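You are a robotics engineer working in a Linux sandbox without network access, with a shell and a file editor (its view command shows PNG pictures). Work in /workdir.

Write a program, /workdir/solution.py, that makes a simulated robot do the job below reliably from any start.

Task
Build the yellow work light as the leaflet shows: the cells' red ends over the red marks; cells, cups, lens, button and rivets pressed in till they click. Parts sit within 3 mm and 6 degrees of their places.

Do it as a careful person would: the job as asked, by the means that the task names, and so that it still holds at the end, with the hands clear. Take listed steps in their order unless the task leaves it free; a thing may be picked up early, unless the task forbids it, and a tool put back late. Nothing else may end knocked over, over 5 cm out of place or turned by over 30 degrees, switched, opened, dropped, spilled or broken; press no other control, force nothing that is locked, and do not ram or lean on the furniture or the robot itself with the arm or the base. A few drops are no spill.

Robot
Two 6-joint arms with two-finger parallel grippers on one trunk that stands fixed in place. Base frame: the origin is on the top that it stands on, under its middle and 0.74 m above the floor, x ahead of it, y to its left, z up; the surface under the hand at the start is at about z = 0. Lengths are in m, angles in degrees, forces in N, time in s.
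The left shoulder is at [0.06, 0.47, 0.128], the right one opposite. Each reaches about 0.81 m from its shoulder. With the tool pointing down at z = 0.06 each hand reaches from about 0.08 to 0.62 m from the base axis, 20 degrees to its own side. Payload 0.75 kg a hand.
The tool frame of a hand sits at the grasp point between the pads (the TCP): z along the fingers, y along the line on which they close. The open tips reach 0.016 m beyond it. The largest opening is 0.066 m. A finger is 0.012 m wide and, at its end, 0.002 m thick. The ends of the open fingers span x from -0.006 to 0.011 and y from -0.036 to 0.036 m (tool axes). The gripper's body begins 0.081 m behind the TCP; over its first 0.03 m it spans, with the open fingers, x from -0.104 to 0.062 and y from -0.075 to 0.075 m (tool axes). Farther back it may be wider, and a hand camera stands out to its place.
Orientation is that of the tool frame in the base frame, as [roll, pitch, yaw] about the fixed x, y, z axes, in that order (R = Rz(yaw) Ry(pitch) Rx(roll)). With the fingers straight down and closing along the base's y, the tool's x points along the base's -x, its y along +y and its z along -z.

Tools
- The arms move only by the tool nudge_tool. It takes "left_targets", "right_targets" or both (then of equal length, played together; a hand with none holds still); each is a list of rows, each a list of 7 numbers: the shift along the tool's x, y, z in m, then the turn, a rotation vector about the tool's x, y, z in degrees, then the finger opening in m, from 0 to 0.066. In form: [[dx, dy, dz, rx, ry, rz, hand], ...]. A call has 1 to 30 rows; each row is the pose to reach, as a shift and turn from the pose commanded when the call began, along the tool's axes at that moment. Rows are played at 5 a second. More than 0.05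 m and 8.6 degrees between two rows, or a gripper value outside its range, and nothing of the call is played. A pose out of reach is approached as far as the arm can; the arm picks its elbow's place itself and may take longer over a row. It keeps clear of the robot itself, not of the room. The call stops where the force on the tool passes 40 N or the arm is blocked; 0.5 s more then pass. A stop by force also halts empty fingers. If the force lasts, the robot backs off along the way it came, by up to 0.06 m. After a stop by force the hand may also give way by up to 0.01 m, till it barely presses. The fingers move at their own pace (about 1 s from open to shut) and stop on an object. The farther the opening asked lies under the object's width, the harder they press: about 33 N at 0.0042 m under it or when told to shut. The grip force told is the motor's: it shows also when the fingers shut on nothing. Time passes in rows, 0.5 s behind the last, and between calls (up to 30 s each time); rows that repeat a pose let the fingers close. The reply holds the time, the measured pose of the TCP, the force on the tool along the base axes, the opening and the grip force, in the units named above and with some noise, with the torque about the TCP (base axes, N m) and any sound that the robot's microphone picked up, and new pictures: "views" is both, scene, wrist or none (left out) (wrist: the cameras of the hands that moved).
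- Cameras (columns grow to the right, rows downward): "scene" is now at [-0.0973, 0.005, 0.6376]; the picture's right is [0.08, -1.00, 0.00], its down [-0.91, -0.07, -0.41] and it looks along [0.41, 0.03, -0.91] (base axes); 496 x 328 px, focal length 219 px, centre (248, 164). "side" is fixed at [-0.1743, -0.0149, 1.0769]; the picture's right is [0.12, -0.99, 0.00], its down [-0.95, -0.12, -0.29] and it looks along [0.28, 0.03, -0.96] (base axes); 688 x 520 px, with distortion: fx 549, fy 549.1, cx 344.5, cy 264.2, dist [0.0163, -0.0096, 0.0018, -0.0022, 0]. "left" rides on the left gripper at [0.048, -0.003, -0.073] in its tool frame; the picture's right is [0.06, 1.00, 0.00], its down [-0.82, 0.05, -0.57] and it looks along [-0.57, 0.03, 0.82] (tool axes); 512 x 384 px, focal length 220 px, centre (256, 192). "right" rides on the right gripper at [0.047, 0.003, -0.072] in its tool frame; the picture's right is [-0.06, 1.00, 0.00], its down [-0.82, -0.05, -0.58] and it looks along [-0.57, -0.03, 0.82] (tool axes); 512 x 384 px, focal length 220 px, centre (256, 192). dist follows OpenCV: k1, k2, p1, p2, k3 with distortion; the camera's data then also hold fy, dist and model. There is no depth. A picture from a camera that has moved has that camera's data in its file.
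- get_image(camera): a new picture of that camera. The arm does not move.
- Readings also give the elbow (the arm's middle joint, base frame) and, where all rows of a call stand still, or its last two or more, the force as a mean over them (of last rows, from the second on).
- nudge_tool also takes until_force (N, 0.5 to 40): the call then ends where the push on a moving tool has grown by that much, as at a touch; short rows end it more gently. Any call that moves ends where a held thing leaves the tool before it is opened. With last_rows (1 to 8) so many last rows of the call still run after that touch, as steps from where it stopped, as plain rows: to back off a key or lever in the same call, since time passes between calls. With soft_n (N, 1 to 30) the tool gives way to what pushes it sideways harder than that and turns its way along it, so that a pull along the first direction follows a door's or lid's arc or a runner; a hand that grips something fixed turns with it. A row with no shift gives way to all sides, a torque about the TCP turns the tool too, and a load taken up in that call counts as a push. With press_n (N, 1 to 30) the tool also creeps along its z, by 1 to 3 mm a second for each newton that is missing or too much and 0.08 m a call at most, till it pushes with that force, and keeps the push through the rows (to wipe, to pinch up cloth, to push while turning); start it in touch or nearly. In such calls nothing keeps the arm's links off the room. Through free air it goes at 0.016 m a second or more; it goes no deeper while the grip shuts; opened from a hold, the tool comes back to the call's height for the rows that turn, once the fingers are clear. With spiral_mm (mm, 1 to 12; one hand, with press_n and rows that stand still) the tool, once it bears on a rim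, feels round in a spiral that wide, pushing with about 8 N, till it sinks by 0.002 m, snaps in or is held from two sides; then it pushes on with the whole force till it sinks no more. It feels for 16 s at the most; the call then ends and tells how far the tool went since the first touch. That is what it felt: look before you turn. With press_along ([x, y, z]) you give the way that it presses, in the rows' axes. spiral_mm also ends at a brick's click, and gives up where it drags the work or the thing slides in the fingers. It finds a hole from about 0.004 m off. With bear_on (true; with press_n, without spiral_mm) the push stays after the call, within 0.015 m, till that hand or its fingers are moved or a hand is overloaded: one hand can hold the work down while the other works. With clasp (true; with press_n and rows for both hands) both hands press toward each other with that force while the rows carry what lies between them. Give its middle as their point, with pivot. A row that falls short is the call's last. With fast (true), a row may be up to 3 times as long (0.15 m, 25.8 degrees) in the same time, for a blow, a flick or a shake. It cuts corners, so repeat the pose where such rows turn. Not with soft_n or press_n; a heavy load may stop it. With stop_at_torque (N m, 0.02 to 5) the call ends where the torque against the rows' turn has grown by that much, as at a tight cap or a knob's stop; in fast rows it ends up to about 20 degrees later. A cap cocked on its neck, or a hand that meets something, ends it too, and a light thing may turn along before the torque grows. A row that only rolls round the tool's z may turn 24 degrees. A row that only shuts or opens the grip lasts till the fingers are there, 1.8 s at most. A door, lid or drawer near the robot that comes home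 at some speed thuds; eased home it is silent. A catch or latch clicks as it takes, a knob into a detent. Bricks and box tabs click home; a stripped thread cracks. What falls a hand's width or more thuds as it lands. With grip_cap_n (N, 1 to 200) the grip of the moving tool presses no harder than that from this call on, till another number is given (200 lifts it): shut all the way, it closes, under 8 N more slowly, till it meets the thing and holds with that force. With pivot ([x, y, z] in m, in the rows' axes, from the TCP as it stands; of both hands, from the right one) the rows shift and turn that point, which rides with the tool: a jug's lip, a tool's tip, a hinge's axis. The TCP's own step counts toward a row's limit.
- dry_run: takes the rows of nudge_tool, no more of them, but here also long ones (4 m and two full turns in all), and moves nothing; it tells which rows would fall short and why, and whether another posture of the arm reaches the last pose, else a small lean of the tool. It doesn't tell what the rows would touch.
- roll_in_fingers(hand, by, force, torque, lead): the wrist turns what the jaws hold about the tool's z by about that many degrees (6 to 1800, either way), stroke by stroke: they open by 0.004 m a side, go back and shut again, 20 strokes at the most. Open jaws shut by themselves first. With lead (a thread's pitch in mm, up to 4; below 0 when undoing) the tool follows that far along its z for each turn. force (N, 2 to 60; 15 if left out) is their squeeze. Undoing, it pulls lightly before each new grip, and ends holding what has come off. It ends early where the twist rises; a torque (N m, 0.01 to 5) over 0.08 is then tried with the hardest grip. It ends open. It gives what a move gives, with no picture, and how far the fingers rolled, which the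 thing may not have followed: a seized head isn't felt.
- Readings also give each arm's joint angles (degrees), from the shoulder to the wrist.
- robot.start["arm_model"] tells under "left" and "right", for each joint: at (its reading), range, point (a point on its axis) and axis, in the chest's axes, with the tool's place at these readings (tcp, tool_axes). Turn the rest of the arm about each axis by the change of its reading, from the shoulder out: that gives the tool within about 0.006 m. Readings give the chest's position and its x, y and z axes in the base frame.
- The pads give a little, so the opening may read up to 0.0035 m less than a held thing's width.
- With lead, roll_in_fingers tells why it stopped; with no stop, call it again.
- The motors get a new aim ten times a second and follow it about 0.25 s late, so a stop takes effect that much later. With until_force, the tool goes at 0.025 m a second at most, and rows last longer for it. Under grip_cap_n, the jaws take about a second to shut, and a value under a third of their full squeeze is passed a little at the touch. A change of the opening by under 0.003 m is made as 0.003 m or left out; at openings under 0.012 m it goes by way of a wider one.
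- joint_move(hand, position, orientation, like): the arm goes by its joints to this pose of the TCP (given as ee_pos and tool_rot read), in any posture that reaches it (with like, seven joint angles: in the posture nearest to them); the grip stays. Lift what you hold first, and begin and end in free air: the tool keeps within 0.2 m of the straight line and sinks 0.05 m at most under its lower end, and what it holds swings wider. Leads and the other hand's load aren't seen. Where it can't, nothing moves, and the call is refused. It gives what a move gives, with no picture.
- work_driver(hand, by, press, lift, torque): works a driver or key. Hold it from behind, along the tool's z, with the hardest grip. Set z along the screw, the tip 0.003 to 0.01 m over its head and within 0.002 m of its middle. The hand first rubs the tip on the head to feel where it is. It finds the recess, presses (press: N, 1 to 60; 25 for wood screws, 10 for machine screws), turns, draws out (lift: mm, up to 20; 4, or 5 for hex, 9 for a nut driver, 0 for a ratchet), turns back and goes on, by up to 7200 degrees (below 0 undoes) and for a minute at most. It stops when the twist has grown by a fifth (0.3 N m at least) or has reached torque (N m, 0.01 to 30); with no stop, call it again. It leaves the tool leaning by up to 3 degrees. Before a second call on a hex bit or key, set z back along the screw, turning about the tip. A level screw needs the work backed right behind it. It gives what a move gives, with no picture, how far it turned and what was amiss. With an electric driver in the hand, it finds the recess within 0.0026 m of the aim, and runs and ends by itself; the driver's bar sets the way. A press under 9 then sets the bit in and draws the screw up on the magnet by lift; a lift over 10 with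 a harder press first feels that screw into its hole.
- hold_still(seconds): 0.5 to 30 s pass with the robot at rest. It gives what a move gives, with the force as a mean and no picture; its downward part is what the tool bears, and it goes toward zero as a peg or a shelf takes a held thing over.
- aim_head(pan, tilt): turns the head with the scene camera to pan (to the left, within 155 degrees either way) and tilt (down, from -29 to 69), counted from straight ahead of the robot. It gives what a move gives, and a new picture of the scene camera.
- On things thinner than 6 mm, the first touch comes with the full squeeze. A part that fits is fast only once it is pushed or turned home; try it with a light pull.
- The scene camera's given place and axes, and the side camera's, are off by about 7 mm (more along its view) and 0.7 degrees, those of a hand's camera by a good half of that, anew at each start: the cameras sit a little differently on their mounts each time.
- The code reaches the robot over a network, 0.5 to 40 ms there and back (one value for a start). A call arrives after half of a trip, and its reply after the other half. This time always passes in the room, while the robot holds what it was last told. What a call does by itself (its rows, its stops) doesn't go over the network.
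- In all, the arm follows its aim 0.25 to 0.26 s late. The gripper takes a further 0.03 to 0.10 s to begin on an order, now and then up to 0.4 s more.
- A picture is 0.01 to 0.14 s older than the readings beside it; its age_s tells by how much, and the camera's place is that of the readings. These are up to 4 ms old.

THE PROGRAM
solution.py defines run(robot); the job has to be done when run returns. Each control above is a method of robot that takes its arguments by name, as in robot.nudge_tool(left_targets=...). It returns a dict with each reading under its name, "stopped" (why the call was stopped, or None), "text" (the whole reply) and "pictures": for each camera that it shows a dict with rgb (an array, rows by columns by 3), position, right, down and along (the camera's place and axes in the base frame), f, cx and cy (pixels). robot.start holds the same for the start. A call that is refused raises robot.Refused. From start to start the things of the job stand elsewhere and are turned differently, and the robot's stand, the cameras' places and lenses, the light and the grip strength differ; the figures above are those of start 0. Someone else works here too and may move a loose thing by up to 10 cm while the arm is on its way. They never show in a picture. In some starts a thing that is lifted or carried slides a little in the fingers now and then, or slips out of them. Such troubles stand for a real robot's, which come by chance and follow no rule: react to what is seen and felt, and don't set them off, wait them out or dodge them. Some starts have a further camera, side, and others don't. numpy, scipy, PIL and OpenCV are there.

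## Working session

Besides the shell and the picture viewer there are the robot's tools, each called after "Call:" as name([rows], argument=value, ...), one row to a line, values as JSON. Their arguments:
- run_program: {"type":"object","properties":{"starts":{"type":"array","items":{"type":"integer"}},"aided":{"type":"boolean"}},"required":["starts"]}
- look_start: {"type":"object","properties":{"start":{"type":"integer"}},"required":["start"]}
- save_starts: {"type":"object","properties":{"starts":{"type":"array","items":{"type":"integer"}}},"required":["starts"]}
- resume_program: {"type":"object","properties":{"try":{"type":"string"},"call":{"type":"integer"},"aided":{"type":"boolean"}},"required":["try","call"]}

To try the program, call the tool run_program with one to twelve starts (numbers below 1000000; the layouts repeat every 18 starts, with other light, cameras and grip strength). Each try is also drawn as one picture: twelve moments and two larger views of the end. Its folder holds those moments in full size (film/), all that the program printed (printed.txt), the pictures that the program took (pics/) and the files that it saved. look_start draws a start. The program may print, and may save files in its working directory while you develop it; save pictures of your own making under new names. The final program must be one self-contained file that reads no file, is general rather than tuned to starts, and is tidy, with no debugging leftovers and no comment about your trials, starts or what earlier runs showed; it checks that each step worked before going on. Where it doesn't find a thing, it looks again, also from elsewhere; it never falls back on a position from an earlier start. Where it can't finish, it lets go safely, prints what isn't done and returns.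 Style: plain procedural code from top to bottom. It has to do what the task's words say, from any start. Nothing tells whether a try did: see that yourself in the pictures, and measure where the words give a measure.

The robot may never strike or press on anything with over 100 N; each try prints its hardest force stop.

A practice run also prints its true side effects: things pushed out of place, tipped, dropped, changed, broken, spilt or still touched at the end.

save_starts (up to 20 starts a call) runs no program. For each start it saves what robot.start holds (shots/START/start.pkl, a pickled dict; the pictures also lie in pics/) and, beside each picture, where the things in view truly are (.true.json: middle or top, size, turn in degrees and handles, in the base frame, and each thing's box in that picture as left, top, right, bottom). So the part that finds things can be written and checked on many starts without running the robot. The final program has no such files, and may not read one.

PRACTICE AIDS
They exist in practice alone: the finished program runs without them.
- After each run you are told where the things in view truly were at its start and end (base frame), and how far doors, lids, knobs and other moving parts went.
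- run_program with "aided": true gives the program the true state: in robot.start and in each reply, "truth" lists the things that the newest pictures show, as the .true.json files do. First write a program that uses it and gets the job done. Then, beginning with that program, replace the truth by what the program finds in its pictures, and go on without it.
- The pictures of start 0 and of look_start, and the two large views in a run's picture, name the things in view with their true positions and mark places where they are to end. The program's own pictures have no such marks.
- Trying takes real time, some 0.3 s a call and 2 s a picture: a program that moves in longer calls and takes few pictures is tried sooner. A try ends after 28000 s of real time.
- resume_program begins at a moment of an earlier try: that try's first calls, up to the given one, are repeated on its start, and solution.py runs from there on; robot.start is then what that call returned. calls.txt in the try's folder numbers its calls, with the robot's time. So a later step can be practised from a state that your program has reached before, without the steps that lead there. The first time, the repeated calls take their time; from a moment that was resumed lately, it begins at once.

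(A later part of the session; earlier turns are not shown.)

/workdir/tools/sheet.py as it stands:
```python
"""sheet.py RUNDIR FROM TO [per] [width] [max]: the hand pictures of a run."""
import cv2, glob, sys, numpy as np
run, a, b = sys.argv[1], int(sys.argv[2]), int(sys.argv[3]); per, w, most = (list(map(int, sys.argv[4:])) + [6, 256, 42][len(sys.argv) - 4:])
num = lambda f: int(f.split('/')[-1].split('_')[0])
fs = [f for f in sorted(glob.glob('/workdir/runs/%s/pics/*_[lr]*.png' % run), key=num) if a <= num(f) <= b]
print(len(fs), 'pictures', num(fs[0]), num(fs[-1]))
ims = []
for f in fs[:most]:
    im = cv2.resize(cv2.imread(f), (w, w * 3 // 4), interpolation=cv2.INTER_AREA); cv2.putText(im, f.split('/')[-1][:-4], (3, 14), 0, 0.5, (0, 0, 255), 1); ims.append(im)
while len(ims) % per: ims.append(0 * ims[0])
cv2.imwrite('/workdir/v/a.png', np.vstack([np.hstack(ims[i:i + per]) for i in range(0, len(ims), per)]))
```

Call:
run_program(starts=[7400,7401,7402,7403,7404,7405,7406,7407], aided=true)

```text
start 7400: the program ran to its end; ended at 905 s after 548 calls; force stops 0; side effects: none; picture: runs/041_start7400/film.png
truly, at the start (base frame, m): work light back middle [0.316, 0.074, 0.022], turned 87.0 degrees; switch board middle [0.394, 0.318, 0.012], turned -108.0 degrees; lamp strip middle [0.189, -0.087, 0.006], turned -92.0 degrees; work light front middle [0.507, -0.198, 0.017], turned 32.0 degrees; lithium cell middle [0.176, 0.31, 0.009], turned -67.0 degrees; lithium cell middle [0.327, 0.242, 0.009], turned -50.0 degrees; beam cup middle [0.166, 0.043, 0.008], turned -5.0 degrees; beam cup middle [0.243, 0.16, 0.008], turned 149.0 degrees; beam cup middle [0.409, -0.005, 0.008], turned 141.0 degrees; beam cup middle [0.304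, -0.132, 0.008], turned 138.0 degrees; bar lens middle [0.472, 0.166, 0.006], turned -82.0 degrees; rubber button middle [0.383, 0.151, 0.009], turned 132.0 degrees; push rivet middle [0.482, 0.426, 0.006], turned 137.0 degrees; push rivet middle [0.456, 0.31, 0.006], turned 67.0 degrees; push rivet middle [0.387, 0.429, 0.006], turned 43.0 degrees; push rivet middle [0.398, 0.372, 0.006], turned 24.0 degrees
truly, at the end (base frame, m): work light back middle [0.248, 0.034, 0.022], turned -14.0 degrees; switch board middle [0.32, 0.016, 0.034], turned -14.0 degrees; lamp strip middle [0.231, 0.038, 0.025], turned -14.0 degrees; work light front middle [0.248, 0.034, 0.031], turned -14.0 degrees; lithium cell middle [0.191, 0.049, 0.013], turned -14.0 degrees; lithium cell middle [0.261, 0.031, 0.013], turned -14.0 degrees; beam cup middle [0.182, 0.051, 0.036], turned -125.0 degrees; beam cup middle [0.215, 0.043, 0.036], turned 30.0 degrees; beam cup middle [0.281, 0.026, 0.036], turned -172.0 degrees; beam cup middle [0.248, 0.034, 0.036], turned 94.0 degrees; bar lens middle [0.232, 0.038, 0.051], turned 166.0 degrees; rubber button middle [0.32, 0.016, 0.049], turned 147.0 degrees; push rivet middle [0.482, 0.426, 0.006], turned 137.0 degrees; push rivet middle [0.456, 0.31, 0.006], turned 67.0 degrees; push rivet middle [0.387, 0.429, 0.006], turned 43.0 degrees; push rivet middle [0.398, 0.372, 0.006], turned 24.0 degrees
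Trying again: the strip is not in the fingers
Trying again: the front is not in the fingers
Trying again: the lens is not in the fingers
516   905 END cpu 31

start 7401: the program ran to its end; ended at 1448 s after 583 calls; force stops 0; side effects: none; picture: runs/041_start7401/film.png
truly, at the start (base frame, m): work light back middle [0.244, 0.138, 0.022], turned 4.0 degrees; switch board middle [0.471, 0.184, 0.012], turned 139.0 degrees; lamp strip middle [0.132, -0.164, 0.006], turned 141.0 degrees; work light front middle [0.372, -0.311, 0.017], turned -95.0 degrees; lithium cell middle [0.36, 0.509, 0.009], turned 9.0 degrees; lithium cell middle [0.292, 0.389, 0.012], turned 163.0 degrees; beam cup middle [0.394, 0.007, 0.008], turned 61.0 degrees; beam cup middle [0.398, 0.099, 0.008], turned 42.0 degrees; beam cup middle [0.282, -0.092, 0.008], turned -140.0 degrees; beam cup middle [0.317, -0.018, 0.008], turned -71.0 degrees; bar lens middle [0.472, -0.084, 0.006], turned -104.0 degrees; rubber button middle [0.255, 0.023, 0.009], turned 75.0 degrees; push rivet middle [0.295, 0.046, 0.006], turned -160.0 degrees; push rivet middle [0.476, 0.233, 0.006], turned 58.0 degrees; push rivet middle [0.486, 0.092, 0.006], turned -10.0 degrees; push rivet middle [0.336, 0.231, 0.006], turned 41.0 degrees
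truly, at the end (base frame, m): work light back middle [0.244, 0.138, 0.022], turned 4.0 degrees; switch board middle [0.318, 0.143, 0.034], turned -176.0 degrees; lamp strip middle [0.191, 0.174, 0.017], turned -13.0 degrees; work light front middle [0.372, -0.311, 0.017], turned -95.0 degrees; lithium cell middle [0.258, 0.139, 0.013], turned 5.0 degrees; lithium cell middle [0.186, 0.133, 0.013], turned 4.0 degrees; beam cup middle [0.394, 0.007, 0.008], turned 61.0 degrees; beam cup middle [0.398, 0.099, 0.008], turned 42.0 degrees; beam cup middle [0.282, -0.092, 0.008], turned -140.0 degrees; beam cup middle [0.317, -0.018, 0.008], turned -71.0 degrees; bar lens middle [0.472, -0.084, 0.006], turned -104.0 degrees; rubber button middle [0.255, 0.023, 0.009], turned 75.0 degrees; push rivet middle [0.295, 0.046, 0.006], turned -160.0 degrees; push rivet middle [0.476, 0.233, 0.006], turned 58.0 degrees; push rivet middle [0.486, 0.092, 0.006], turned -10.0 degrees; push rivet middle [0.336, 0.231, 0.006], turned 41.0 degrees
Trying again: the strip is not in the fingers
Trying again: the fingers did not get round the strip
Trying again: no strip is in sight
Trying again: no strip is in sight
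Trying again: no strip is in sight
Trying again: no strip is in sight
Trying again: no strip is in sight
Trying again: no strip is in sight
Trying again: no strip is in sight
Trying again: no strip is in sight
Trying again: no strip is in sight
Trying again: no strip is in sight
Trying again: no strip is in sight
Not done: strip, cup, cup, cup, cup, front, lens, button, rivet, rivet, rivet, rivet
583  1448 END cpu 295

start 7402: the program ran to its end; ended at 870 s after 572 calls; force stops 0; side effects: none; picture: runs/041_start7402/film.png
truly, at the start (base frame, m): work light back middle [0.272, 0.086, 0.022], turned -89.0 degrees; switch board middle [0.201, 0.191, 0.012], turned 70.0 degrees; lamp strip middle [0.154, -0.246, 0.006], turned -163.0 degrees; work light front middle [0.39, -0.155, 0.017], turned 104.0 degrees; lithium cell middle [0.403, 0.228, 0.009], turned -175.0 degrees; lithium cell middle [0.396, 0.48, 0.009], turned -28.0 degrees; beam cup middle [0.355, 0.146, 0.008], turned -16.0 degrees; beam cup middle [0.301, -0.098, 0.008], turned -68.0 degrees; beam cup middle [0.116, 0.076, 0.008], turned 122.0 degrees; beam cup middle [0.305, -0.348, 0.008], turned -168.0 degrees; bar lens middle [0.409, 0.075, 0.006], turned -89.0 degrees; rubber button middle [0.217, 0.434, 0.009], turned -98.0 degrees; push rivet middle [0.198, 0.237, 0.006], turned 60.0 degrees; push rivet middle [0.428, 0.429, 0.006], turned -29.0 degrees; push rivet middle [0.2, 0.077, 0.006], turned -121.0 degrees; push rivet middle [0.102, 0.274, 0.006], turned -154.0 degrees
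truly, at the end (base frame, m): work light back middle [0.247, -0.027, 0.022], turned 14.0 degrees; switch board middle [0.319, -0.009, 0.034], turned -166.0 degrees; lamp strip middle [0.23, -0.031, 0.025], turned 14.0 degrees; work light front middle [0.247, -0.027, 0.031], turned 14.0 degrees; lithium cell middle [0.261, -0.023, 0.013], turned 14.0 degrees; lithium cell middle [0.19, -0.041, 0.013], turned 14.0 degrees; beam cup middle [0.247, -0.027, 0.036], turned 13.0 degrees; beam cup middle [0.28, -0.018, 0.036], turned -98.0 degrees; beam cup middle [0.214, -0.035, 0.036], turned 46.0 degrees; beam cup middle [0.181, -0.044, 0.036], turned -4.0 degrees; bar lens middle [0.23, -0.031, 0.051], turned 14.0 degrees; rubber button middle [0.319, -0.009, 0.049], turned -69.0 degrees; push rivet middle [0.198, 0.237, 0.006], turned 60.0 degrees; push rivet middle [0.428, 0.429, 0.006], turned -29.0 degrees; push rivet middle [0.2, 0.077, 0.006], turned -121.0 degrees; push rivet middle [0.102, 0.274, 0.006], turned -154.0 degrees
Trying again: the strip is not in the fingers
Trying again: the front is not in the fingers
Trying again: the lens is not in the fingers
483   870 END cpu 31

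start 7403: the program ran to its end; ended at 1037 s after 576 calls; force stops 0; side effects: none; picture: runs/041_start7403/film.png
truly, at the start (base frame, m): work light back middle [0.293, 0.061, 0.022], turned -94.0 degrees; switch board middle [0.198, 0.463, 0.012], turned -99.0 degrees; lamp strip middle [0.148, 0.064, 0.006], turned -96.0 degrees; work light front middle [0.389, -0.186, 0.017], turned -103.0 degrees; lithium cell middle [0.208, 0.153, 0.009], turned -89.0 degrees; lithium cell middle [0.377, 0.212, 0.009], turned -35.0 degrees; beam cup middle [0.181, -0.161, 0.008], turned -24.0 degrees; beam cup middle [0.518, -0.264, 0.008], turned -129.0 degrees; beam cup middle [0.207, -0.295, 0.008], turned 109.0 degrees; beam cup middle [0.283, -0.097, 0.008], turned -121.0 degrees; bar lens middle [0.4, 0.021, 0.006], turned 54.0 degrees; push rivet middle [0.085, 0.093, 0.006], turned 127.0 degrees; push rivet middle [0.423, 0.142, 0.006], turned -15.0 degrees; push rivet middle [0.441, 0.209, 0.006], turned -60.0 degrees; push rivet middle [0.121, 0.277, 0.006], turned -104.0 degrees; parts stand middle [0.248, 0.31, 0.011], turned -90.0 degrees
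truly, at the end (base frame, m): work light back middle [0.226, -0.026, 0.022], turned -149.0 degrees; switch board middle [0.162, -0.065, 0.034], turned 31.0 degrees; lamp strip middle [0.241, -0.017, 0.025], turned -149.0 degrees; work light front middle [0.226, -0.027, 0.031], turned -149.0 degrees; lithium cell middle [0.276, 0.004, 0.013], turned -149.0 degrees; lithium cell middle [0.214, -0.033, 0.013], turned -149.0 degrees; beam cup middle [0.255, -0.008, 0.036], turned -54.0 degrees; beam cup middle [0.197, -0.043, 0.036], turned 173.0 degrees; beam cup middle [0.284, 0.01, 0.036], turned 94.0 degrees; beam cup middle [0.226, -0.025, 0.036], turned -135.0 degrees; bar lens middle [0.24, -0.018, 0.051], turned -149.0 degrees; rubber button middle [0.162, -0.065, 0.049], turned 40.0 degrees; push rivet middle [0.085, 0.093, 0.006], turned 127.0 degrees; push rivet middle [0.423, 0.142, 0.006], turned -15.0 degrees; push rivet middle [0.441, 0.209, 0.006], turned -60.0 degrees; push rivet middle [0.121, 0.277, 0.006], turned -104.0 degrees
Trying again: the strip is not in the fingers
Trying again: the front is not in the fingers
Trying again: the lens is not in the fingers
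Trying again: the fingers did not get round the lens
Trying again: the fingers did not get round the lens
Trying again: the fingers did not get round the lens
Trying again: the fingers did not get round the lens
Trying again: stopped in row 2 (right hand): the held thing left the tool; the commanded pose is now the measured one
567  1037 END cpu 42

start 7404: the program ran to its end; ended at 1460 s after 800 calls; force stops 0; side effects: none; picture: runs/041_start7404/film.png
truly, at the start (base frame, m): work light back middle [0.309, 0.009, 0.022], turned -50.0 degrees; switch board middle [0.474, 0.373, 0.012], turned 173.0 degrees; lamp strip middle [0.289, -0.254, 0.006], turned 149.0 degrees; work light front middle [0.485, -0.17, 0.017], turned 94.0 degrees; lithium cell middle [0.248, 0.436, 0.009], turned 168.0 degrees; lithium cell middle [0.136, 0.139, 0.009], turned 26.0 degrees; beam cup middle [0.392, -0.162, 0.008], turned -89.0 degrees; beam cup middle [0.134, -0.027, 0.008], turned 122.0 degrees; beam cup middle [0.401, -0.242, 0.008], turned -171.0 degrees; beam cup middle [0.449, -0.348, 0.008], turned 142.0 degrees; bar lens middle [0.473, 0.037, 0.006], turned 69.0 degrees; rubber button middle [0.289, 0.516, 0.009], turned 12.0 degrees; push rivet middle [0.448, 0.261, 0.006], turned 45.0 degrees; push rivet middle [0.49, 0.26, 0.006], turned 21.0 degrees; push rivet middle [0.459, 0.188, 0.006], turned 98.0 degrees; push rivet middle [0.328, 0.32, 0.012], turned 121.0 degrees
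truly, at the end (base frame, m): work light back middle [0.249, 0.019, 0.022], turned 164.0 degrees; switch board middle [0.178, 0.039, 0.034], turned -16.0 degrees; lamp strip middle [0.22, 0.12, 0.006], turned 165.0 degrees; work light front middle [0.485, -0.17, 0.017], turned 94.0 degrees; lithium cell middle [0.306, 0.003, 0.013], turned 164.0 degrees; lithium cell middle [0.235, 0.023, 0.013], turned 164.0 degrees; beam cup middle [0.392, -0.162, 0.008], turned -89.0 degrees; beam cup middle [0.134, -0.027, 0.008], turned 122.0 degrees; beam cup middle [0.401, -0.242, 0.008], turned -171.0 degrees; beam cup middle [0.449, -0.348, 0.008], turned 142.0 degrees; bar lens middle [0.473, 0.037, 0.006], turned 69.0 degrees; rubber button middle [0.289, 0.516, 0.009], turned 12.0 degrees; push rivet middle [0.448, 0.261, 0.006], turned 45.0 degrees; push rivet middle [0.49, 0.26, 0.006], turned 21.0 degrees; push rivet middle [0.459, 0.188, 0.006], turned 98.0 degrees; push rivet middle [0.328, 0.32, 0.012], turned 121.0 degrees
Trying again: the strip is not in the fingers
Trying again: the strip has moved
Trying again: the strip is not in the fingers
Trying again: the strip has moved
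Trying again: the strip does not go in
Trying again: the strip has moved
Trying again: the strip does not go in
Trying again: the strip does not go in
Trying again: the strip does not go in
Trying again: the strip has moved
Trying again: the strip has moved
Trying again: the strip has moved
Trying again: the strip is not in the fingers
Trying again: the strip has moved
Trying again: the strip has moved
Trying again: the strip has moved
Trying again: the strip does not go in
Trying again: the strip has moved
Trying again: the strip has moved
Not done: strip, cup, cup, cup, cup, front, lens, button, rivet, rivet, rivet, rivet
784  1460 END cpu 65

start 7405: the program ran to its end; ended at 814 s after 578 calls; force stops 0; side effects: none; picture: runs/041_start7405/film.png
truly, at the start (base frame, m): work light back middle [0.271, 0.1, 0.022], turned -79.0 degrees; switch board middle [0.214, 0.513, 0.012], turned -101.0 degrees; lamp strip middle [0.193, -0.239, 0.006], turned 79.0 degrees; work light front middle [0.337, -0.293, 0.017], turned -95.0 degrees; lithium cell middle [0.363, 0.368, 0.009], turned -86.0 degrees; lithium cell middle [0.123, 0.084, 0.009], turned 57.0 degrees; beam cup middle [0.143, -0.076, 0.008], turned 143.0 degrees; beam cup middle [0.18, 0.048, 0.008], turned 86.0 degrees; beam cup middle [0.193, 0.098, 0.008], turned 91.0 degrees; beam cup middle [0.241, -0.046, 0.008], turned -95.0 degrees; bar lens middle [0.434, 0.161, 0.006], turned 76.0 degrees; rubber button middle [0.052, 0.285, 0.009], turned -69.0 degrees; push rivet middle [0.317, 0.242, 0.006], turned 23.0 degrees; push rivet middle [0.218, 0.397, 0.012], turned -3.0 degrees; push rivet middle [0.123, 0.023, 0.006], turned 157.0 degrees; push rivet middle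 [0.413, 0.265, 0.006], turned 64.0 degrees
truly, at the end (base frame, m): work light back middle [0.272, 0.1, 0.022], turned -79.0 degrees; switch board middle [0.287, 0.027, 0.034], turned -79.0 degrees; lamp strip middle [0.269, 0.116, 0.025], turned -79.0 degrees; work light front middle [0.271, 0.099, 0.031], turned -78.0 degrees; lithium cell middle [0.26, 0.158, 0.013], turned -78.0 degrees; lithium cell middle [0.274, 0.086, 0.014], turned -79.0 degrees; beam cup middle [0.265, 0.133, 0.036], turned -56.0 degrees; beam cup middle [0.272, 0.1, 0.036], turned 116.0 degrees; beam cup middle [0.259, 0.166, 0.036], turned -115.0 degrees; beam cup middle [0.279, 0.066, 0.036], turned -100.0 degrees; bar lens middle [0.268, 0.116, 0.051], turned -79.0 degrees; rubber button middle [0.287, 0.027, 0.049], turned -61.0 degrees; push rivet middle [0.317, 0.242, 0.006], turned 23.0 degrees; push rivet middle [0.218, 0.397, 0.012], turned -3.0 degrees; push rivet middle [0.123, 0.023, 0.006], turned 157.0 degrees; push rivet middle [0.413, 0.265, 0.006], turned 64.0 degrees
Trying again: the strip is not in the fingers
Trying again: the front is not in the fingers
Trying again: the lens is not in the fingers
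453   814 END cpu 44

start 7406: the program ran to its end; ended at 950 s after 660 calls; force stops 0; side effects: none; picture: runs/041_start7406/film.png
truly, at the start (base frame, m): work light back middle [0.336, -0.081, 0.022], turned -104.0 degrees; switch board middle [0.436, -0.148, 0.012], turned -9.0 degrees; lamp strip middle [0.318, -0.482, 0.006], turned -7.0 degrees; work light front middle [0.494, -0.32, 0.017], turned -85.0 degrees; lithium cell middle [0.425, 0.046, 0.009], turned 74.0 degrees; lithium cell middle [0.41, 0.189, 0.009], turned -106.0 degrees; beam cup middle [0.485, 0.003, 0.008], turned -22.0 degrees; beam cup middle [0.119, -0.19, 0.008], turned -67.0 degrees; beam cup middle [0.291, -0.312, 0.008], turned 47.0 degrees; beam cup middle [0.215, -0.204, 0.008], turned -113.0 degrees; bar lens middle [0.506, -0.123, 0.006], turned 95.0 degrees; rubber button middle [0.221, 0.365, 0.009], turned 136.0 degrees; push rivet middle [0.178, 0.252, 0.006], turned 168.0 degrees; push rivet middle [0.246, -0.123, 0.006], turned 135.0 degrees; push rivet middle [0.212, -0.011, 0.006], turned 151.0 degrees; push rivet middle [0.136, 0.229, 0.006], turned 52.0 degrees
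truly, at the end (base frame, m): work light back middle [0.249, -0.042, 0.022], turned 14.0 degrees; switch board middle [0.321, -0.025, 0.034], turned 14.0 degrees; lamp strip middle [0.233, -0.046, 0.025], turned 14.0 degrees; work light front middle [0.25, -0.043, 0.031], turned 14.0 degrees; lithium cell middle [0.262, -0.039, 0.013], turned 14.0 degrees; lithium cell middle [0.192, -0.057, 0.013], turned 14.0 degrees; beam cup middle [0.282, -0.034, 0.036], turned -39.0 degrees; beam cup middle [0.216, -0.05, 0.036], turned 36.0 degrees; beam cup middle [0.183, -0.059, 0.036], turned -150.0 degrees; beam cup middle [0.249, -0.042, 0.036], turned -130.0 degrees; bar lens middle [0.233, -0.047, 0.051], turned 14.0 degrees; rubber button middle [0.321, -0.025, 0.049], turned 180.0 degrees; push rivet middle [0.178, 0.252, 0.006], turned 168.0 degrees; push rivet middle [0.246, -0.123, 0.006], turned 135.0 degrees; push rivet middle [0.161, 0.028, 0.006], turned -31.0 degrees; push rivet middle [0.136, 0.229, 0.006], turned 52.0 degrees
Trying again: the strip is not in the fingers
Trying again: the front is not in the fingers
Trying again: the lens is not in the fingers
526   950 END cpu 34

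start 7407: the program ran to its end; ended at 752 s after 439 calls; force stops 0; side effects: none; picture: runs/041_start7407/film.png
truly, at the start (base frame, m): work light back middle [0.186, -0.089, 0.022], turned -84.0 degrees; switch board middle [0.022, 0.125, 0.012], turned 158.0 degrees; lamp strip middle [0.121, -0.301, 0.006], turned -152.0 degrees; work light front middle [0.316, -0.476, 0.017], turned 143.0 degrees; lithium cell middle [0.352, 0.326, 0.009], turned 54.0 degrees; lithium cell middle [0.06, 0.221, 0.009], turned 139.0 degrees; beam cup middle [0.335, -0.043, 0.008], turned -149.0 degrees; beam cup middle [0.295, -0.16, 0.008], turned -145.0 degrees; beam cup middle [0.064, -0.188, 0.008], turned 73.0 degrees; beam cup middle [0.491, -0.34, 0.008], turned -77.0 degrees; bar lens middle [0.39, 0.084, 0.006], turned -81.0 degrees; rubber button middle [0.283, -0.085, 0.009], turned 138.0 degrees; push rivet middle [0.252, 0.017, 0.006], turned 47.0 degrees; push rivet middle [0.352, -0.128, 0.006], turned 130.0 degrees; push rivet middle [0.101, -0.034, 0.006], turned 10.0 degrees; push rivet middle [0.281, 0.058, 0.006], turned 21.0 degrees
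truly, at the end (base frame, m): work light back middle [0.186, -0.09, 0.022], turned -84.0 degrees; switch board middle [0.194, -0.163, 0.034], turned -84.0 degrees; lamp strip middle [0.184, -0.072, 0.025], turned -84.0 degrees; work light front middle [0.187, -0.089, 0.031], turned -84.0 degrees; lithium cell middle [0.188, -0.103, 0.013], turned -84.0 degrees; lithium cell middle [0.18, -0.031, 0.013], turned -84.0 degrees; beam cup middle [0.189, -0.123, 0.036], turned 81.0 degrees; beam cup middle [0.183, -0.055, 0.036], turned -108.0 degrees; beam cup middle [0.179, -0.021, 0.036], turned 79.0 degrees; beam cup middle [0.186, -0.089, 0.036], turned 5.0 degrees; bar lens middle [0.185, -0.072, 0.051], turned -84.0 degrees; rubber button middle [0.194, -0.163, 0.049], turned -6.0 degrees; push rivet middle [0.252, 0.017, 0.006], turned 47.0 degrees; push rivet middle [0.352, -0.128, 0.006], turned 130.0 degrees; push rivet middle [0.044, 0.295, 0.006], turned 53.0 degrees; push rivet middle [0.281, 0.058, 0.006], turned 21.0 degrees
Trying again: the strip is not in the fingers
Trying again: the front is not in the fingers
Trying again: the lens is not in the fingers
438   752 END cpu 31
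```

```bash
cd /workdir; grep -h -E " DROP " runs/041_start*/trace.txt | cut -c1-110; for s in 7401 7404; do echo == $s; grep -A28 -m1 "DROPPED" runs/041_start$s/trace.txt | grep -v -E "align|reset|SHORT" | cut -c1-210; done
```

```text
196   366 DROP strip rel [-16.7   0.   31.6   0.1   0.1   0. ]
363   646 DROP front rel [-0.6 -0.1 46.4 -0.1  0.1  0.2]
416   740 DROP lens rel [-1.  -0.2 92.3  0.1 -0.2  0. ]
152   301 DROP strip rel [-55.3  33.6  75.6  -4.6  -4.3 -18.5]
188   363 DROP strip rel [33.5 58.3 58.8 -0.   0.1 -0.6]
363   660 DROP front rel [-49.9  59.3  78.1  -0.5   0.1  -0.3]
414   749 DROP lens rel [-15.7  -0.9  65.9  -0.6  -0.6   0. ]
186   358 DROP strip rel [-17.6   0.5  42.9  -0.8   0.    0.1]
360   645 DROP front rel [-0.7  0.6 51.5 -0.2  0.  -0.3]
417   750 DROP lens rel [-31.9 -60.   80.1   0.1   0.1 179.8]
174   329 DROP strip rel [ 33.9 -38.6  54.7   0.9   0.2   0.1]
146   279 DROP strip rel [-27.4 -62.   57.   -0.1  -0.6   0.4]
328   603 DROP front rel [ 0.6  0.6 56.3  0.1 -0.3  0.2]
384   698 DROP lens rel [ -18.     0.4   64.8   -0.6    0.2 -180. ]
204   381 DROP strip rel [-15.7   1.4  43.6   0.9   0.2  -0. ]
382   690 DROP front rel [-0.6  1.1 54.2 -0.1  0.1 -0.3]
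455   825 DROP lens rel [ -15.2   -0.3   65.9   -0.7    0.  -180. ]
152   291 DROP strip rel [-15.3  -1.7  45.7   0.1  -0.2  -0.1]
320   560 DROP front rel [ 51.4 -60.4  78.3   0.4   0.2   0.4]
373   649 DROP lens rel [ -16.4   -1.2   66.1   -0.6    0.5 -179.9]
== 7401
156   307 DROPPED back [0.244, 0.138, 0.022] 4.0 | board[74.2 -0.2 34. ] y-180 t0; cell[14.  0. 13.] y0 t94; cell[-59.1   0.1  13. ] y0 t13
156   307 TROUBLE Trying again: the strip is not in the fingers
159   311 STEP 3 strip
161   315   fit strip r28 s0.49 n124 step [ 3.4  6.9  2.3 -0.1  0.1  1.3] at [196.6 174.6   2.3 -12.3] 0.5s
161   315  inspect strip True
161   315  plan strip cost 13.2 left open 52 tool [191.5 175.8  20.3 179.9  -9.9 -12.2] -> [ 227.3  137.9   36.8 -179.9  -10.1    4.7] 0.2s
164   324   fit strip r9 s0.41 n95 step [ 0.7  0.5 -0.3  0.1  0.2  0.4] at [197.4 175.    2.  -11.9] 0.1s
168   329   sink -0.4,0.5,13.7/3 -0.2,-0.1,8.3/5 -0.2,-0.4,3.7/11 -0.1,-0.7,3.2/18 miss [-0.1 -0.7  3.2 -0.2 -0.2  0.2]
169   330 TROUBLE Trying again: the fingers did not get round the strip
171   333 STEP 3 strip
173   338   fit strip r28 s0.43 n99 step [-0.8 -1.  -0.4  0.1 -0.3 -0.4] at [196.3 174.2   1.6 -12.3] 0.2s
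175   341   fit strip r50 s0.64 n150 step [-0.9 -1.5 -0.1 -0.1 -0.3 -0.5] at [196.2 173.8   1.9 -12.4] 0.3s
177   344   fit strip r28 s0.45 n102 step [ 0.4  0.9 -0.1  0.2  0.   0.1] at [196.7 174.6   1.8 -12.3] 0.2s
177   344  inspect strip False
177   344 STEP 3 strip
179   349  stock leaf [556.5  22.6  -1.5] back(249,140) stand(366,368) button(262,24) cup(290,-89) cup(324,-16) rivet(487,89) rivet(474,236) front(375,-310) strip(472,-82) cup(408,100) cup(400,10) rivet(341,231
182   358   fit strip r28 s0.42 n122 step [-3.1  2.9  0.   0.   0.  -1.7] at [468.5 -84.4   0.   76.3] 0.2s
182   358   fit strip r28 s0.42 n122 step [-3.1  2.9  0.   0.   0.  -1.7] at [468.5 -84.4   0.   76.3] 0.2s
182   358   fit cup r28 s0.86 n25 step [-2.4 -5.5 -0.1 -0.  -0.   0. ] at [397.3   4.5  -0.1   0. ] 0.0s
184   361   fit strip r50 s0.44 n130 step [-0.2  3.3 -0.  -0.  -0.  -1.7] at [468.7 -81.6  -0.   76.3] 0.3s
184   361   fit strip r28 s0.44 n130 step [-0.2  3.3 -0.  -0.  -0.  -1.7] at [468.7 -81.6  -0.   76.3] 0.2s
186   364   fit strip r110 s0.45 n119 step [-0.5  3.5 -0.  -0.   0.  -1.6] at [468.5 -81.8  -0.   76.4] 3.4s
186   364   fit strip r28 s0.45 n119 step [-0.5  3.5 -0.  -0.   0.  -1.6] at [468.5 -81.8  -0.   76.4] 0.1s
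186   364  inspect strip False
186   364 STEP 3 strip
190   379  stock leaf [556.5  22.6  -1.5] back(249,140) stand(366,368) button(262,24) cup(290,-89) cup(324,-16) rivet(487,89) rivet(474,236) cup(397,5) rivet(341,231) front(388,-341) cup(409,101) rivet(303,53) 
192   384  stock leaf [556.5  22.6  -1.5] back(249,140) stand(366,368) button(262,24) cup(290,-89) cup(324,-16) rivet(487,89) rivet(474,236) cup(397,5) rivet(341,231) front(381,-347) lens(478,-82) cup(406,101) 
194   389  stock leaf [556.5  22.6  -1.5] back(249,140) stand(366,368) button(262,24) cup(290,-89) cup(324,-16) rivet(487,89) rivet(474,236) cup(397,5) rivet(302,51) front(381,-383) lens(480,-80) cup(404,92) ri
== 7404
178   334 DROPPED back [0.237, 0.037, 0.022] 165.0 | board[73.5  0.  34. ] y-180 t0; cell[-58.9  -0.3  14. ] y0 t1; cell[14.3  0.7 13. ] y0 t2
178   334 TROUBLE Trying again: the strip is not in the fingers
181   338 STEP 3 strip
184   348   fit strip r28 s0.17 n36 step [  9.2 -14.1  -0.1  -0.    0.  180. ] at [213.1  98.8  -0.1 -14.8] 0.5s
184   348   fit strip r28 s0.17 n36 step [  9.2 -14.1  -0.1  -0.    0.  180. ] at [213.1  98.8  -0.1 -14.8] 0.5s
186   351   fit strip r50 s0.27 n59 step [  8.4 -37.5   0.6  -0.    0.1  -0.6] at [219.8 121.3   0.6 164.7] 0.7s
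186   351   fit strip r28 s0.08 n22 step [-0.9 26.2 20.6 -1.4 -0.1  0.2] at [212.6  57.2  20.6 165.4] 0.4s
188   355   fit strip r110 s0.40 n81 step [-23.8  93.8   0.1  -0.   -0.   -0.2] at [217.6 -14.    0.1 165. ] 11.1s
188   355   fit strip r28 s0.17 n44 step [  8.2 -13.7  -0.1   0.   -0.  175.5] at [213.9  98.1  -0.1 -19.2] 0.4s
188   355   fit cup r28 s0.82 n16 step [-0.8  1.9 -0.   0.  -0.  -0. ] at [137.4 -26.3  -0.   -0. ] 0.0s
188   355  inspect strip False
188   355 STEP 3 strip
190   371  stock leaf [559.7  28.1  -1.5] back(241,36) stand(338,245) cup(137,-26) cup(393,-165) rivet(450,252) rivet(496,251) front(481,-176) strip(224,128) lens(480,34) button(299,523) cup(410,-249) cup(455,-
192   377   fit strip r28 s0.51 n149 step [ 0.6  4.5 -2.7 -0.  -0.1 -0.2] at [222.1 123.9  -2.7 161.8] 0.3s
192   377  inspect strip True
192   377  plan strip cost 1.0 left open 59 tool [225.4 122.8  15.3 180.   -0.1 161.8] -> [ 260.5   30.5   36.3 -179.7   -0.   165.1] 0.0s
195   384   fit strip r9 s0.38 n85 step [ 4.6 -0.4  3.6 -0.   0.   0.1] at [217.9 125.7   0.9 161.8] 0.1s
195   384 TROUBLE Trying again: the strip has moved
197   388 STEP 3 strip
199   392   fit strip r28 s0.50 n141 step [ 0.1  0.2  0.  -0.   0.  -0.1] at [221.9 123.8  -2.7 161.7] 0.2s
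199   392  inspect strip True
199   392  plan strip cost 2.2 left open 59 tool [ 218.6  124.9   15.3 -180.     0.1  -18.3] -> [253.7  32.3  36.3 179.7   0.  -14.9] 0.0s
203   401   fit strip r9 s0.42 n94 step [-6.3 -0.4  5.2 -0.1  0.2  0.1] at [228.  122.2   2.4 161.7] 0.1s
208   409   sink -0.4,0.9,14.2/4 0.2,0.5,8.4/4 -0.0,0.3,3.0/5 0.2,0.3,0.7/4 miss [ 0.2  0.3  0.7 -0.  -0.2  0.1]
209   410   grip 47.3 32.6
211   412    TEXT stopped in row 1 (left hand): the held thing left the tool; the commanded pose is now the measured one
211   412 TROUBLE Trying again: the strip is not in the fingers
214   417 STEP 3 strip
```

```bash
cd /workdir && python3 tools/sheet.py 041_start7401 155 180 4 384 8 && cp v/a.png v/b.png && python3 tools/sheet.py 041_start7404 177 205 4 384 8 && python3 -c "
import cv2,numpy as np
cv2.imwrite('/workdir/v/a.png', np.vstack([cv2.imread('/workdir/v/b.png'),cv2.imread('/workdir/v/a.png')]))"
```

```text
5 pictures 155 179
7 pictures 177 205
```

View /workdir/v/a.png

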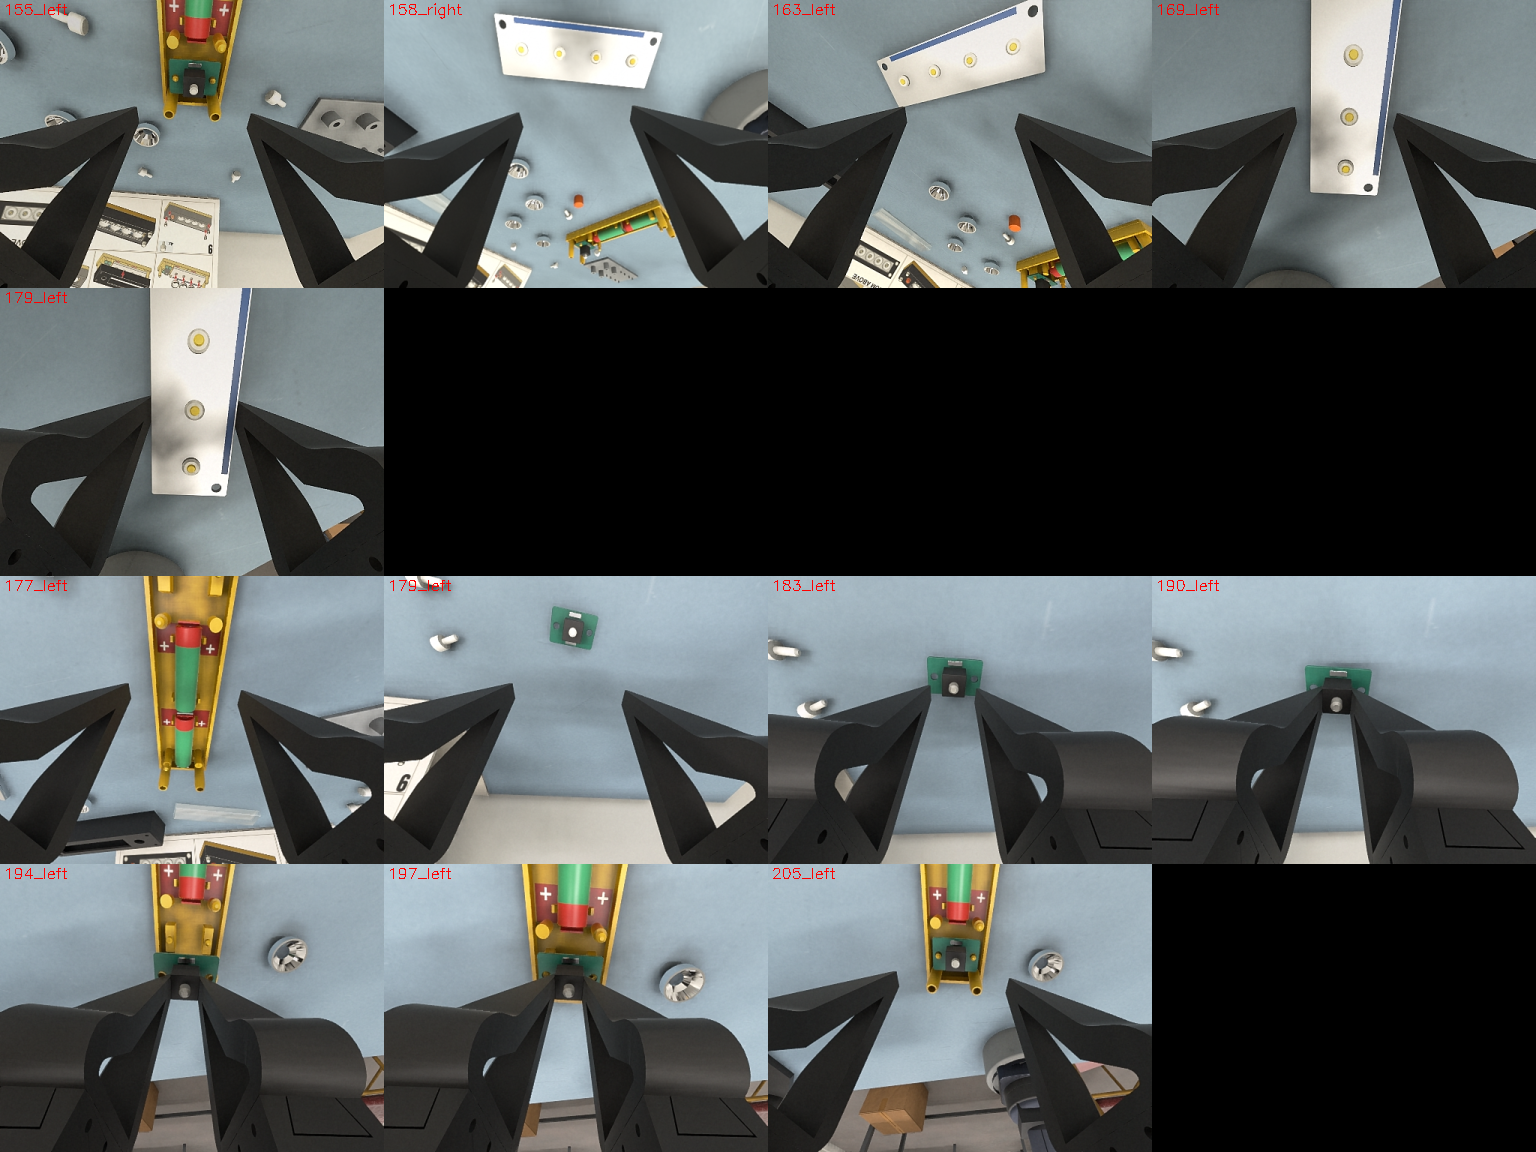

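```bash
cd /workdir && python3 tools/sheet.py 041_start7401 182 215 4 384 8 && cp v/a.png v/b.png && python3 tools/sheet.py 041_start7404 222 262 4 384 8 && python3 -c "
import cv2,numpy as np
cv2.imwrite('/workdir/v/a.png', np.vstack([cv2.imread('/workdir/v/b.png'),cv2.imread('/workdir/v/a.png')]))"
```

```text
6 pictures 187 211
9 pictures 223 256
```

View /workdir/v/a.png

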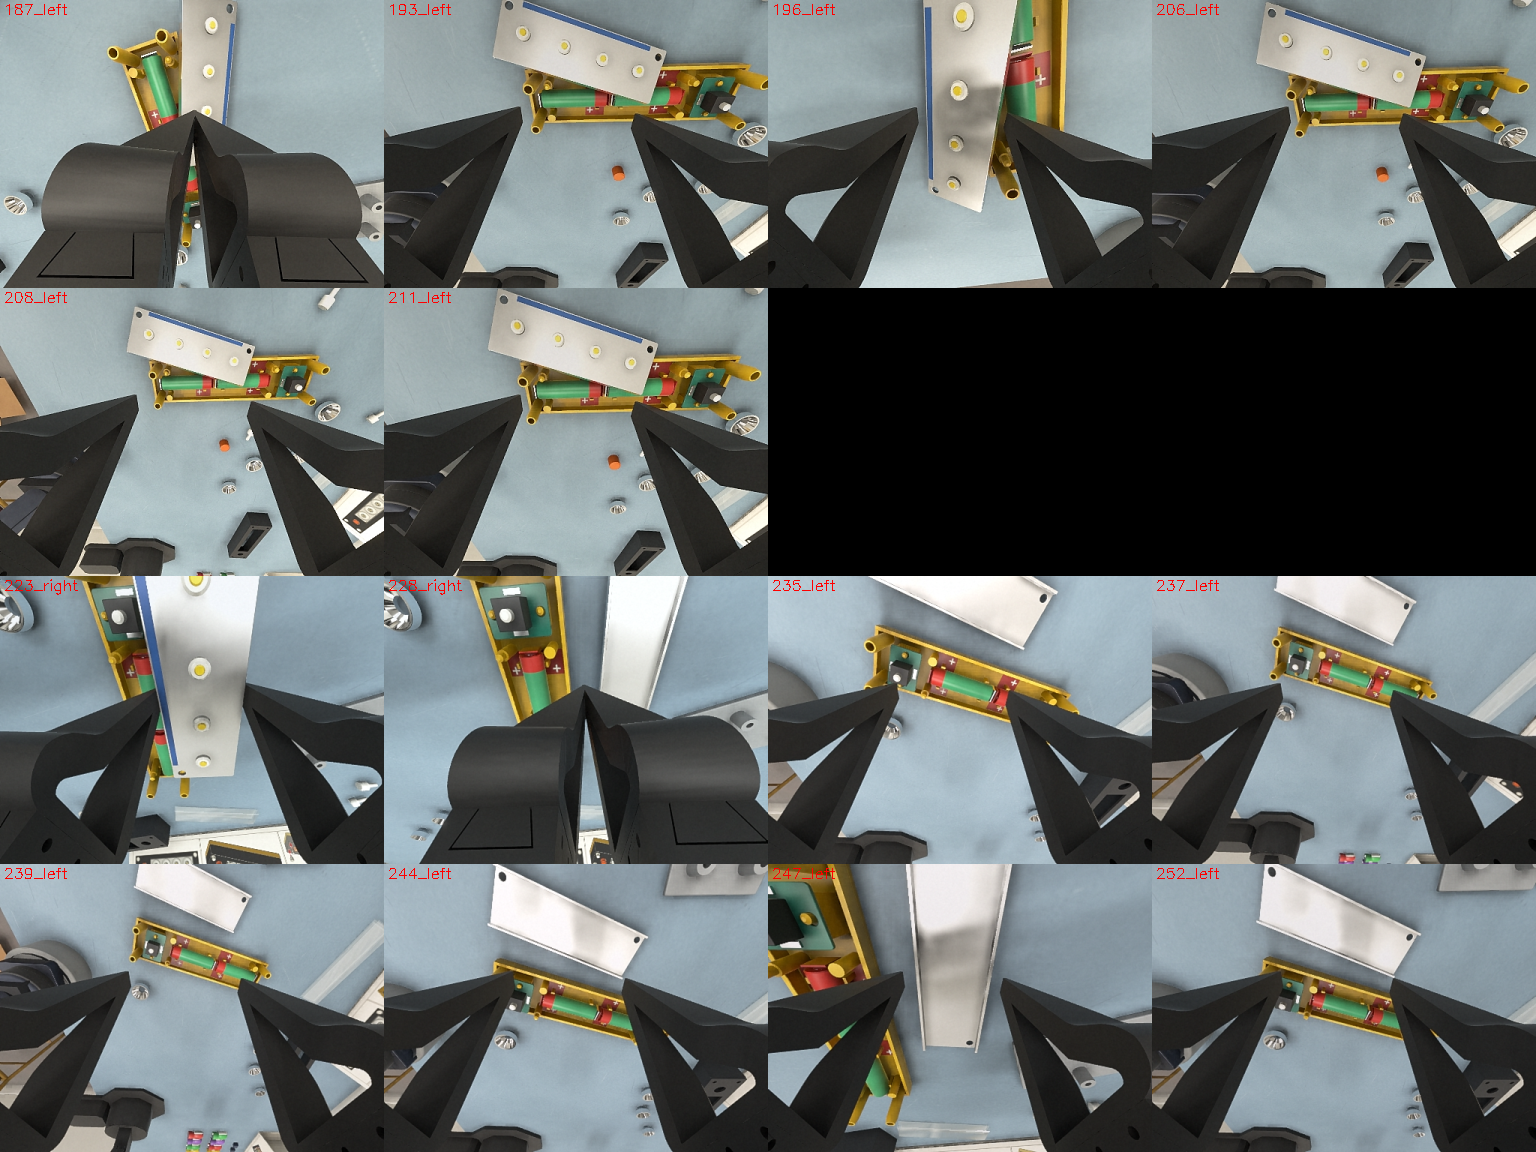

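```bash
cd /workdir && cat tools/snap.py; sed -n '/^def belief/,/^def /p;/^def refine/,/^def merit/p;/^def slide/,/^def /p' src/30_vision.py src/10_geom.py | head -110; grep -n "def skin" -A10 src/*.py; grep -A40 "DROP lens" runs/041_start7403/trace.txt | grep -v -E "align|reset|SHORT" | cut -c1-190 | head -32
```

```text
import sys,glob,pickle,os,time
sys.path.insert(0,'/workdir/tools')
exec(''.join(open(f).read() for f in sorted(glob.glob('/workdir/src/[0-9]*.py'))))
from mont import mont
from data import label
np.set_printoptions(precision=2,suppress=True,linewidth=200)
_C={}
def rundir(run,start=None): return glob.glob(f'/workdir/runs/{run:03d}_start{"*" if start is None else start}')[0]
def snaps(d):
    if d not in _C: _C.clear(); _C[d]=pickle.load(open(d+'/snaps.pkl','rb'))
    return _C[d]
def renew(job):
    b=job.get('back')
    if b and 'solids' in b:
        n=min(i for i,x in enumerate(b['solids']) if x[2]=='green'); b['solids']=SOLIDS['back']+b['solids'][n:]; b['shape']=shape(b['solids'],2.5)
def snap(d,call):
    S=snaps(d); k=[i for i,s in enumerate(S) if s[0]>=call][0]; n,h,st,pic,tr=S[k]; job=pickle.loads(st); arm=job['arms'][h]; renew(job)
    F=sorted((f for f in glob.glob(f'{d}/pics/*.png') if f.endswith(('left.png','right.png')) and not os.path.basename(f).startswith('000')),key=lambda f:int(os.path.basename(f).split('_')[0]))
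    pic=dict(pic,rgb=cv2.imread(F[k])[:,:,::-1]); view=make_view(pic,tool(arm)@arm['mount']); hide_fingers(view,arm['mount'],arm['opening']); view['picture']=pic; view['call']=n; view['truth']=tr
    return job,arm,view
def overlay(view,items,s=2,box=None,txt=''):
    """items: (solid,pose,others,colour)"""
    im=cv2.resize(np.ascontiguousarray(view['picture']['rgb'][:,:,::-1]),None,fx=s,fy=s,interpolation=cv2.INTER_CUBIC)
    for solid,pose,others,col in items:
        L=outline(view,solid,pose,others)
        for p in project(view,apply(inv(view['pose'])@pose,L['edges'][:,:3])): cv2.circle(im,tuple(int(v) for v in (p+.5)*s*16-8),16,col,-1,cv2.LINE_AA,4)
    if box is not None: im=im[int(box[1]*s):int(box[3]*s),int(box[0]*s):int(box[2]*s)]
    return label(im,f"{view['call']} {txt}")
def show(job,arm,view,s=2,box=None,txt=''):
    return overlay(view,[(shape_of(t),t['pose'],neighbours(job,t),(0,0,255) if t is arm['held'] else (0,255,0) if t['sure'] else (255,0,255)) for t in job['things'] if np.linalg.norm(t['pose'][:3,3]-view['pose'][:3,3])<330],s,box,txt)
if __name__=='__main__':
    d=rundir(int(sys.argv[1]),int(sys.argv[2])); s=float(sys.argv[3]); ims=[]
    for c in sys.argv[4:]:
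        job,arm,view=snap(d,int(c)); ims.append(show(job,arm,view,s,(0,0,512,int(os.environ.get('H',300)))))
    mont(ims,'/workdir/v/a.png',max(1,int(1600/512/s)))
def belief(pose, spread, axes=None):
    """A pose with its certainty, from the spreads of its six freedoms along `axes` (the base's if none)."""
    into = np.kron(np.eye(2), (pose if axes is None else inv(axes) @ pose)[:3, :3]) / np.array(spread, float)[:, None]
    return pose, into.T @ into


def refine(view, solid, pose, prior, others=(), reaches=(6, 4, 2.5, 2)):
def refine(view, solid, pose, prior, others=(), reaches=(6, 4, 2.5, 2)):
    """Draws a shape's edges onto the picture's, held by a prior belief."""
    result = {"pose": pose, "score": 0.0, "count": 0.0, "certainty": np.zeros((6, 6))}
    for number, reach in enumerate(reaches):
        if number in (0, len(reaches) // 2):
            lines = outline(view, solid, pose, others)
        if len(lines["edges"]) < 6:
            return dict(result, score=0.0)
        points, seen = lines["edges"][:, :3], inv(view["pose"]) @ pose
        pixels, normals, _ = image_normals(view, seen, lines["edges"])
        offsets, sure = find_edges(view, lines, pixels, normals, reach)
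        found = pixels + offsets[:, None] * normals
        for scale in (reach / 2, reach / 3, reach / 4):
            seen = inv(view["pose"]) @ pose
            miss = ((found - project(view, apply(seen, points))) * normals).sum(axis=1)
            weight = lines["weight"] * sure / (1 + (miss / scale) ** 2) ** 2
            slopes = edge_slopes(view, seen, points, normals)
            certainty = slopes.T @ (slopes * weight[:, None])
            pose = stepped(pose, np.linalg.solve(certainty + prior[1], slopes.T @ (weight * miss)
                                                 + prior[1] @ step_between(pose, prior[0])))
        count = (lines["weight"] * np.minimum(2 * sure, 1) * np.exp(-(miss / 1.2) ** 2)).sum()
        result = {"pose": pose, "score": count / lines["weight"].sum(), "count": count, "certainty": certainty}
    return result


def merit(fit):
def slide(view, solid, pose, radius, others=(), axes=((1, 0, 0), (0, 1, 0))):
    """Slides a shape by up to `radius` along two axes: the best match with the picture, and its pose."""
    lines = outline(view, solid, pose, others)
    if len(lines["edges"]) < 6:
        return 0.0, pose
    lines = {key: value[::len(value) // 200 + 1] for key, value in lines.items()}
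    seen = inv(view["pose"]) @ pose
    points, normals = apply(seen, lines["edges"][:, :3]), np.float32(image_normals(view, seen, lines["edges"])[1])
    steps = np.linspace(-radius, radius, 2 * int(radius * view["f"] / np.linalg.norm(points, axis=1).mean() / 2) + 3)
    moves = np.stack(np.meshgrid(steps, steps), axis=-1).reshape(-1, 2) @ np.array(axes)
    pixels = project(view, np.float32(points)[:, None] + np.float32(moves @ view["pose"][:3, :3]))
    inside, outside = (pixels + s * normals[:, None] for s in (-2, 2))
    match = (shares(view, lines, inside) - shares(view, lines, outside)) * sample(view["open"], outside)
    score = lines["weight"] @ match / (lines["weight"].sum() + 5) * (1 - 0.1 * (moves ** 2).sum(axis=1) / radius ** 2)
    return score.max(), shift(*moves[score.argmax()]) @ pose
from functools import cache
from itertools import chain, islice, product

import cv2
import numpy as np
from scipy.optimize import least_squares
from scipy.spatial.transform import Rotation

# Lengths are in mm and angles in degrees, except where they meet the robot's own calls.
# A pose is a 4 x 4 matrix; a step is a shift and a rotation vector in a pose's own axes.

RAD = np.pi / 180


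def shift(x=0.0, y=0.0, z=0.0):
src/45_room.py:30:def skin(kind):
src/45_room.py-31-    """Points all over the space that a part takes up."""
src/45_room.py-32-    solid = SHAPES[kind]
src/45_room.py-33-    low, high = np.minimum(solid["low"], 0), solid["high"]
src/45_room.py-34-    points = np.stack(np.meshgrid(*(np.linspace(a, b, int((b - a) / 12) + 3) for a, b in zip(low, high))), -1).reshape(-1, 3)
src/45_room.py-35-    points = points[np.any((points == low) | (points == high), axis=1)]
src/45_room.py-36-    if not len(solid["boxes"]):
src/45_room.py-37-        points[:, :2] /= np.maximum(np.linalg.norm(points[:, :2], axis=1, keepdims=True) / high[0], 1)
src/45_room.py-38-    return points
src/45_room.py-39-
src/45_room.py-40-
417   750 DROP lens rel [-31.9 -60.   80.1   0.1   0.1 179.8]
420   754   grip 0.0 24.4
421   755 DROPPED back [0.225, -0.023, 0.022] -149.0 | cell[14.4  0.7 13. ] y0 t2; cup[-34.1  -0.5  36. ] y95 t0; cup[33.6 -0.4 36. ] y-38 t0; cup[-67.7  -0.1  36. ] y-117 t0; cup[ 0.  0. 36
421   755 TROUBLE Trying again: the lens is not in the fingers
424   759 STEP 9 lens
427   769   fit lens r28 s0.84 n121 step [-1.3  0.9  0.3  0.1  0.   0. ] at [222.5  46.4   0.3  30.5] 0.3s
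427   769  inspect lens True
427   769  plan lens cost inf 0.3s
427   769  plan lens cost 28.7 right open 40 tool [ 192.8   28.9   22.1  179.9   -0.  -149.5] -> [ 180.1   82.8   21.8 -180.     0.  -150. ] 0.3s
431   781   fit lens r28 s0.79 n113 step [-0.3 -1.9 -0.6 -0.1 -0.   0. ] at [223.3  44.7  -0.3  30.5] 0.2s
435   790   fit lens r9 s0.90 n117 step [-0.7  0.2  0.3  0.  -0.1  0.1] at [222.5  44.5  -0.1  30.6] 0.0s
440   797   sink -2.1,1.7,11.2/7 -3.9,3.3,6.7/8 -4.5,4.0,5.4/15 -4.4,4.0,5.4/14 miss [-4.4  4.   5.4  0.4 -0.2  0.2]
441   798 TROUBLE Trying again: the fingers did not get round the lens
443   801 STEP 9 lens
446   810   fit lens r28 s0.85 n122 step [ 0.3  1.9  1.7  0.   0.  -0.2] at [221.8  46.3   1.7  30.4] 0.1s
446   810  inspect lens True
446   810  plan lens cost inf 0.3s
446   810  plan lens cost 28.3 left open 40 tool [ 192.    28.8   23.4  179.9    0.1 -149.6] -> [ 180.1   82.8   21.8 -180.     0.  -150. ] 0.3s
449   820   fit lens r9 s0.88 n116 step [-0.3 -1.6 -1.3 -0.   0.3  0.1] at [222.4  44.8   0.4  30.5] 0.0s
453   826   sink -0.7,0.2,13.2/12 -0.8,-0.4,12.1/16 -0.9,-0.7,11.8/15 miss [-0.9 -0.7 11.8 -0.5  0.2 -0.3]
454   827 TROUBLE Trying again: the fingers did not get round the lens
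456   829 STEP 9 lens
458   834   fit lens r28 s0.86 n124 step [ 0.8  1.3 -0.   0.  -0.2  0. ] at [222.4  46.3   0.3  30.5] 0.1s
458   834  inspect lens True
458   834  plan lens cost inf 0.3s
458   834  plan lens cost 30.5 left open 40 tool [ 252.2   63.8   22.1 -179.9   -0.    30.5] -> [239.9 117.2  21.8 180.    0.   30. ] 0.3s
462   844   fit lens r9 s0.86 n114 step [ 1.5 -0.2  0.2 -0.  -0.5 -0.2] at [223.8  46.9   0.6  30.3] 0.0s
465   849   sink -0.2,-0.1,12.1/10 0.2,-0.7,11.8/15 miss [ 0.2 -0.7 11.8 -0.3 -0.3  0. ]
466   850 TROUBLE Trying again: the fingers did not get round the lens
468   853 STEP 9 lens
470   858   fit lens r28 s0.87 n124 step [-1.3  0.4 -0.2  0.1  0.4  0.1] at [222.5  46.6   0.3  30.4] 0.1s
470   858  inspect lens True
```

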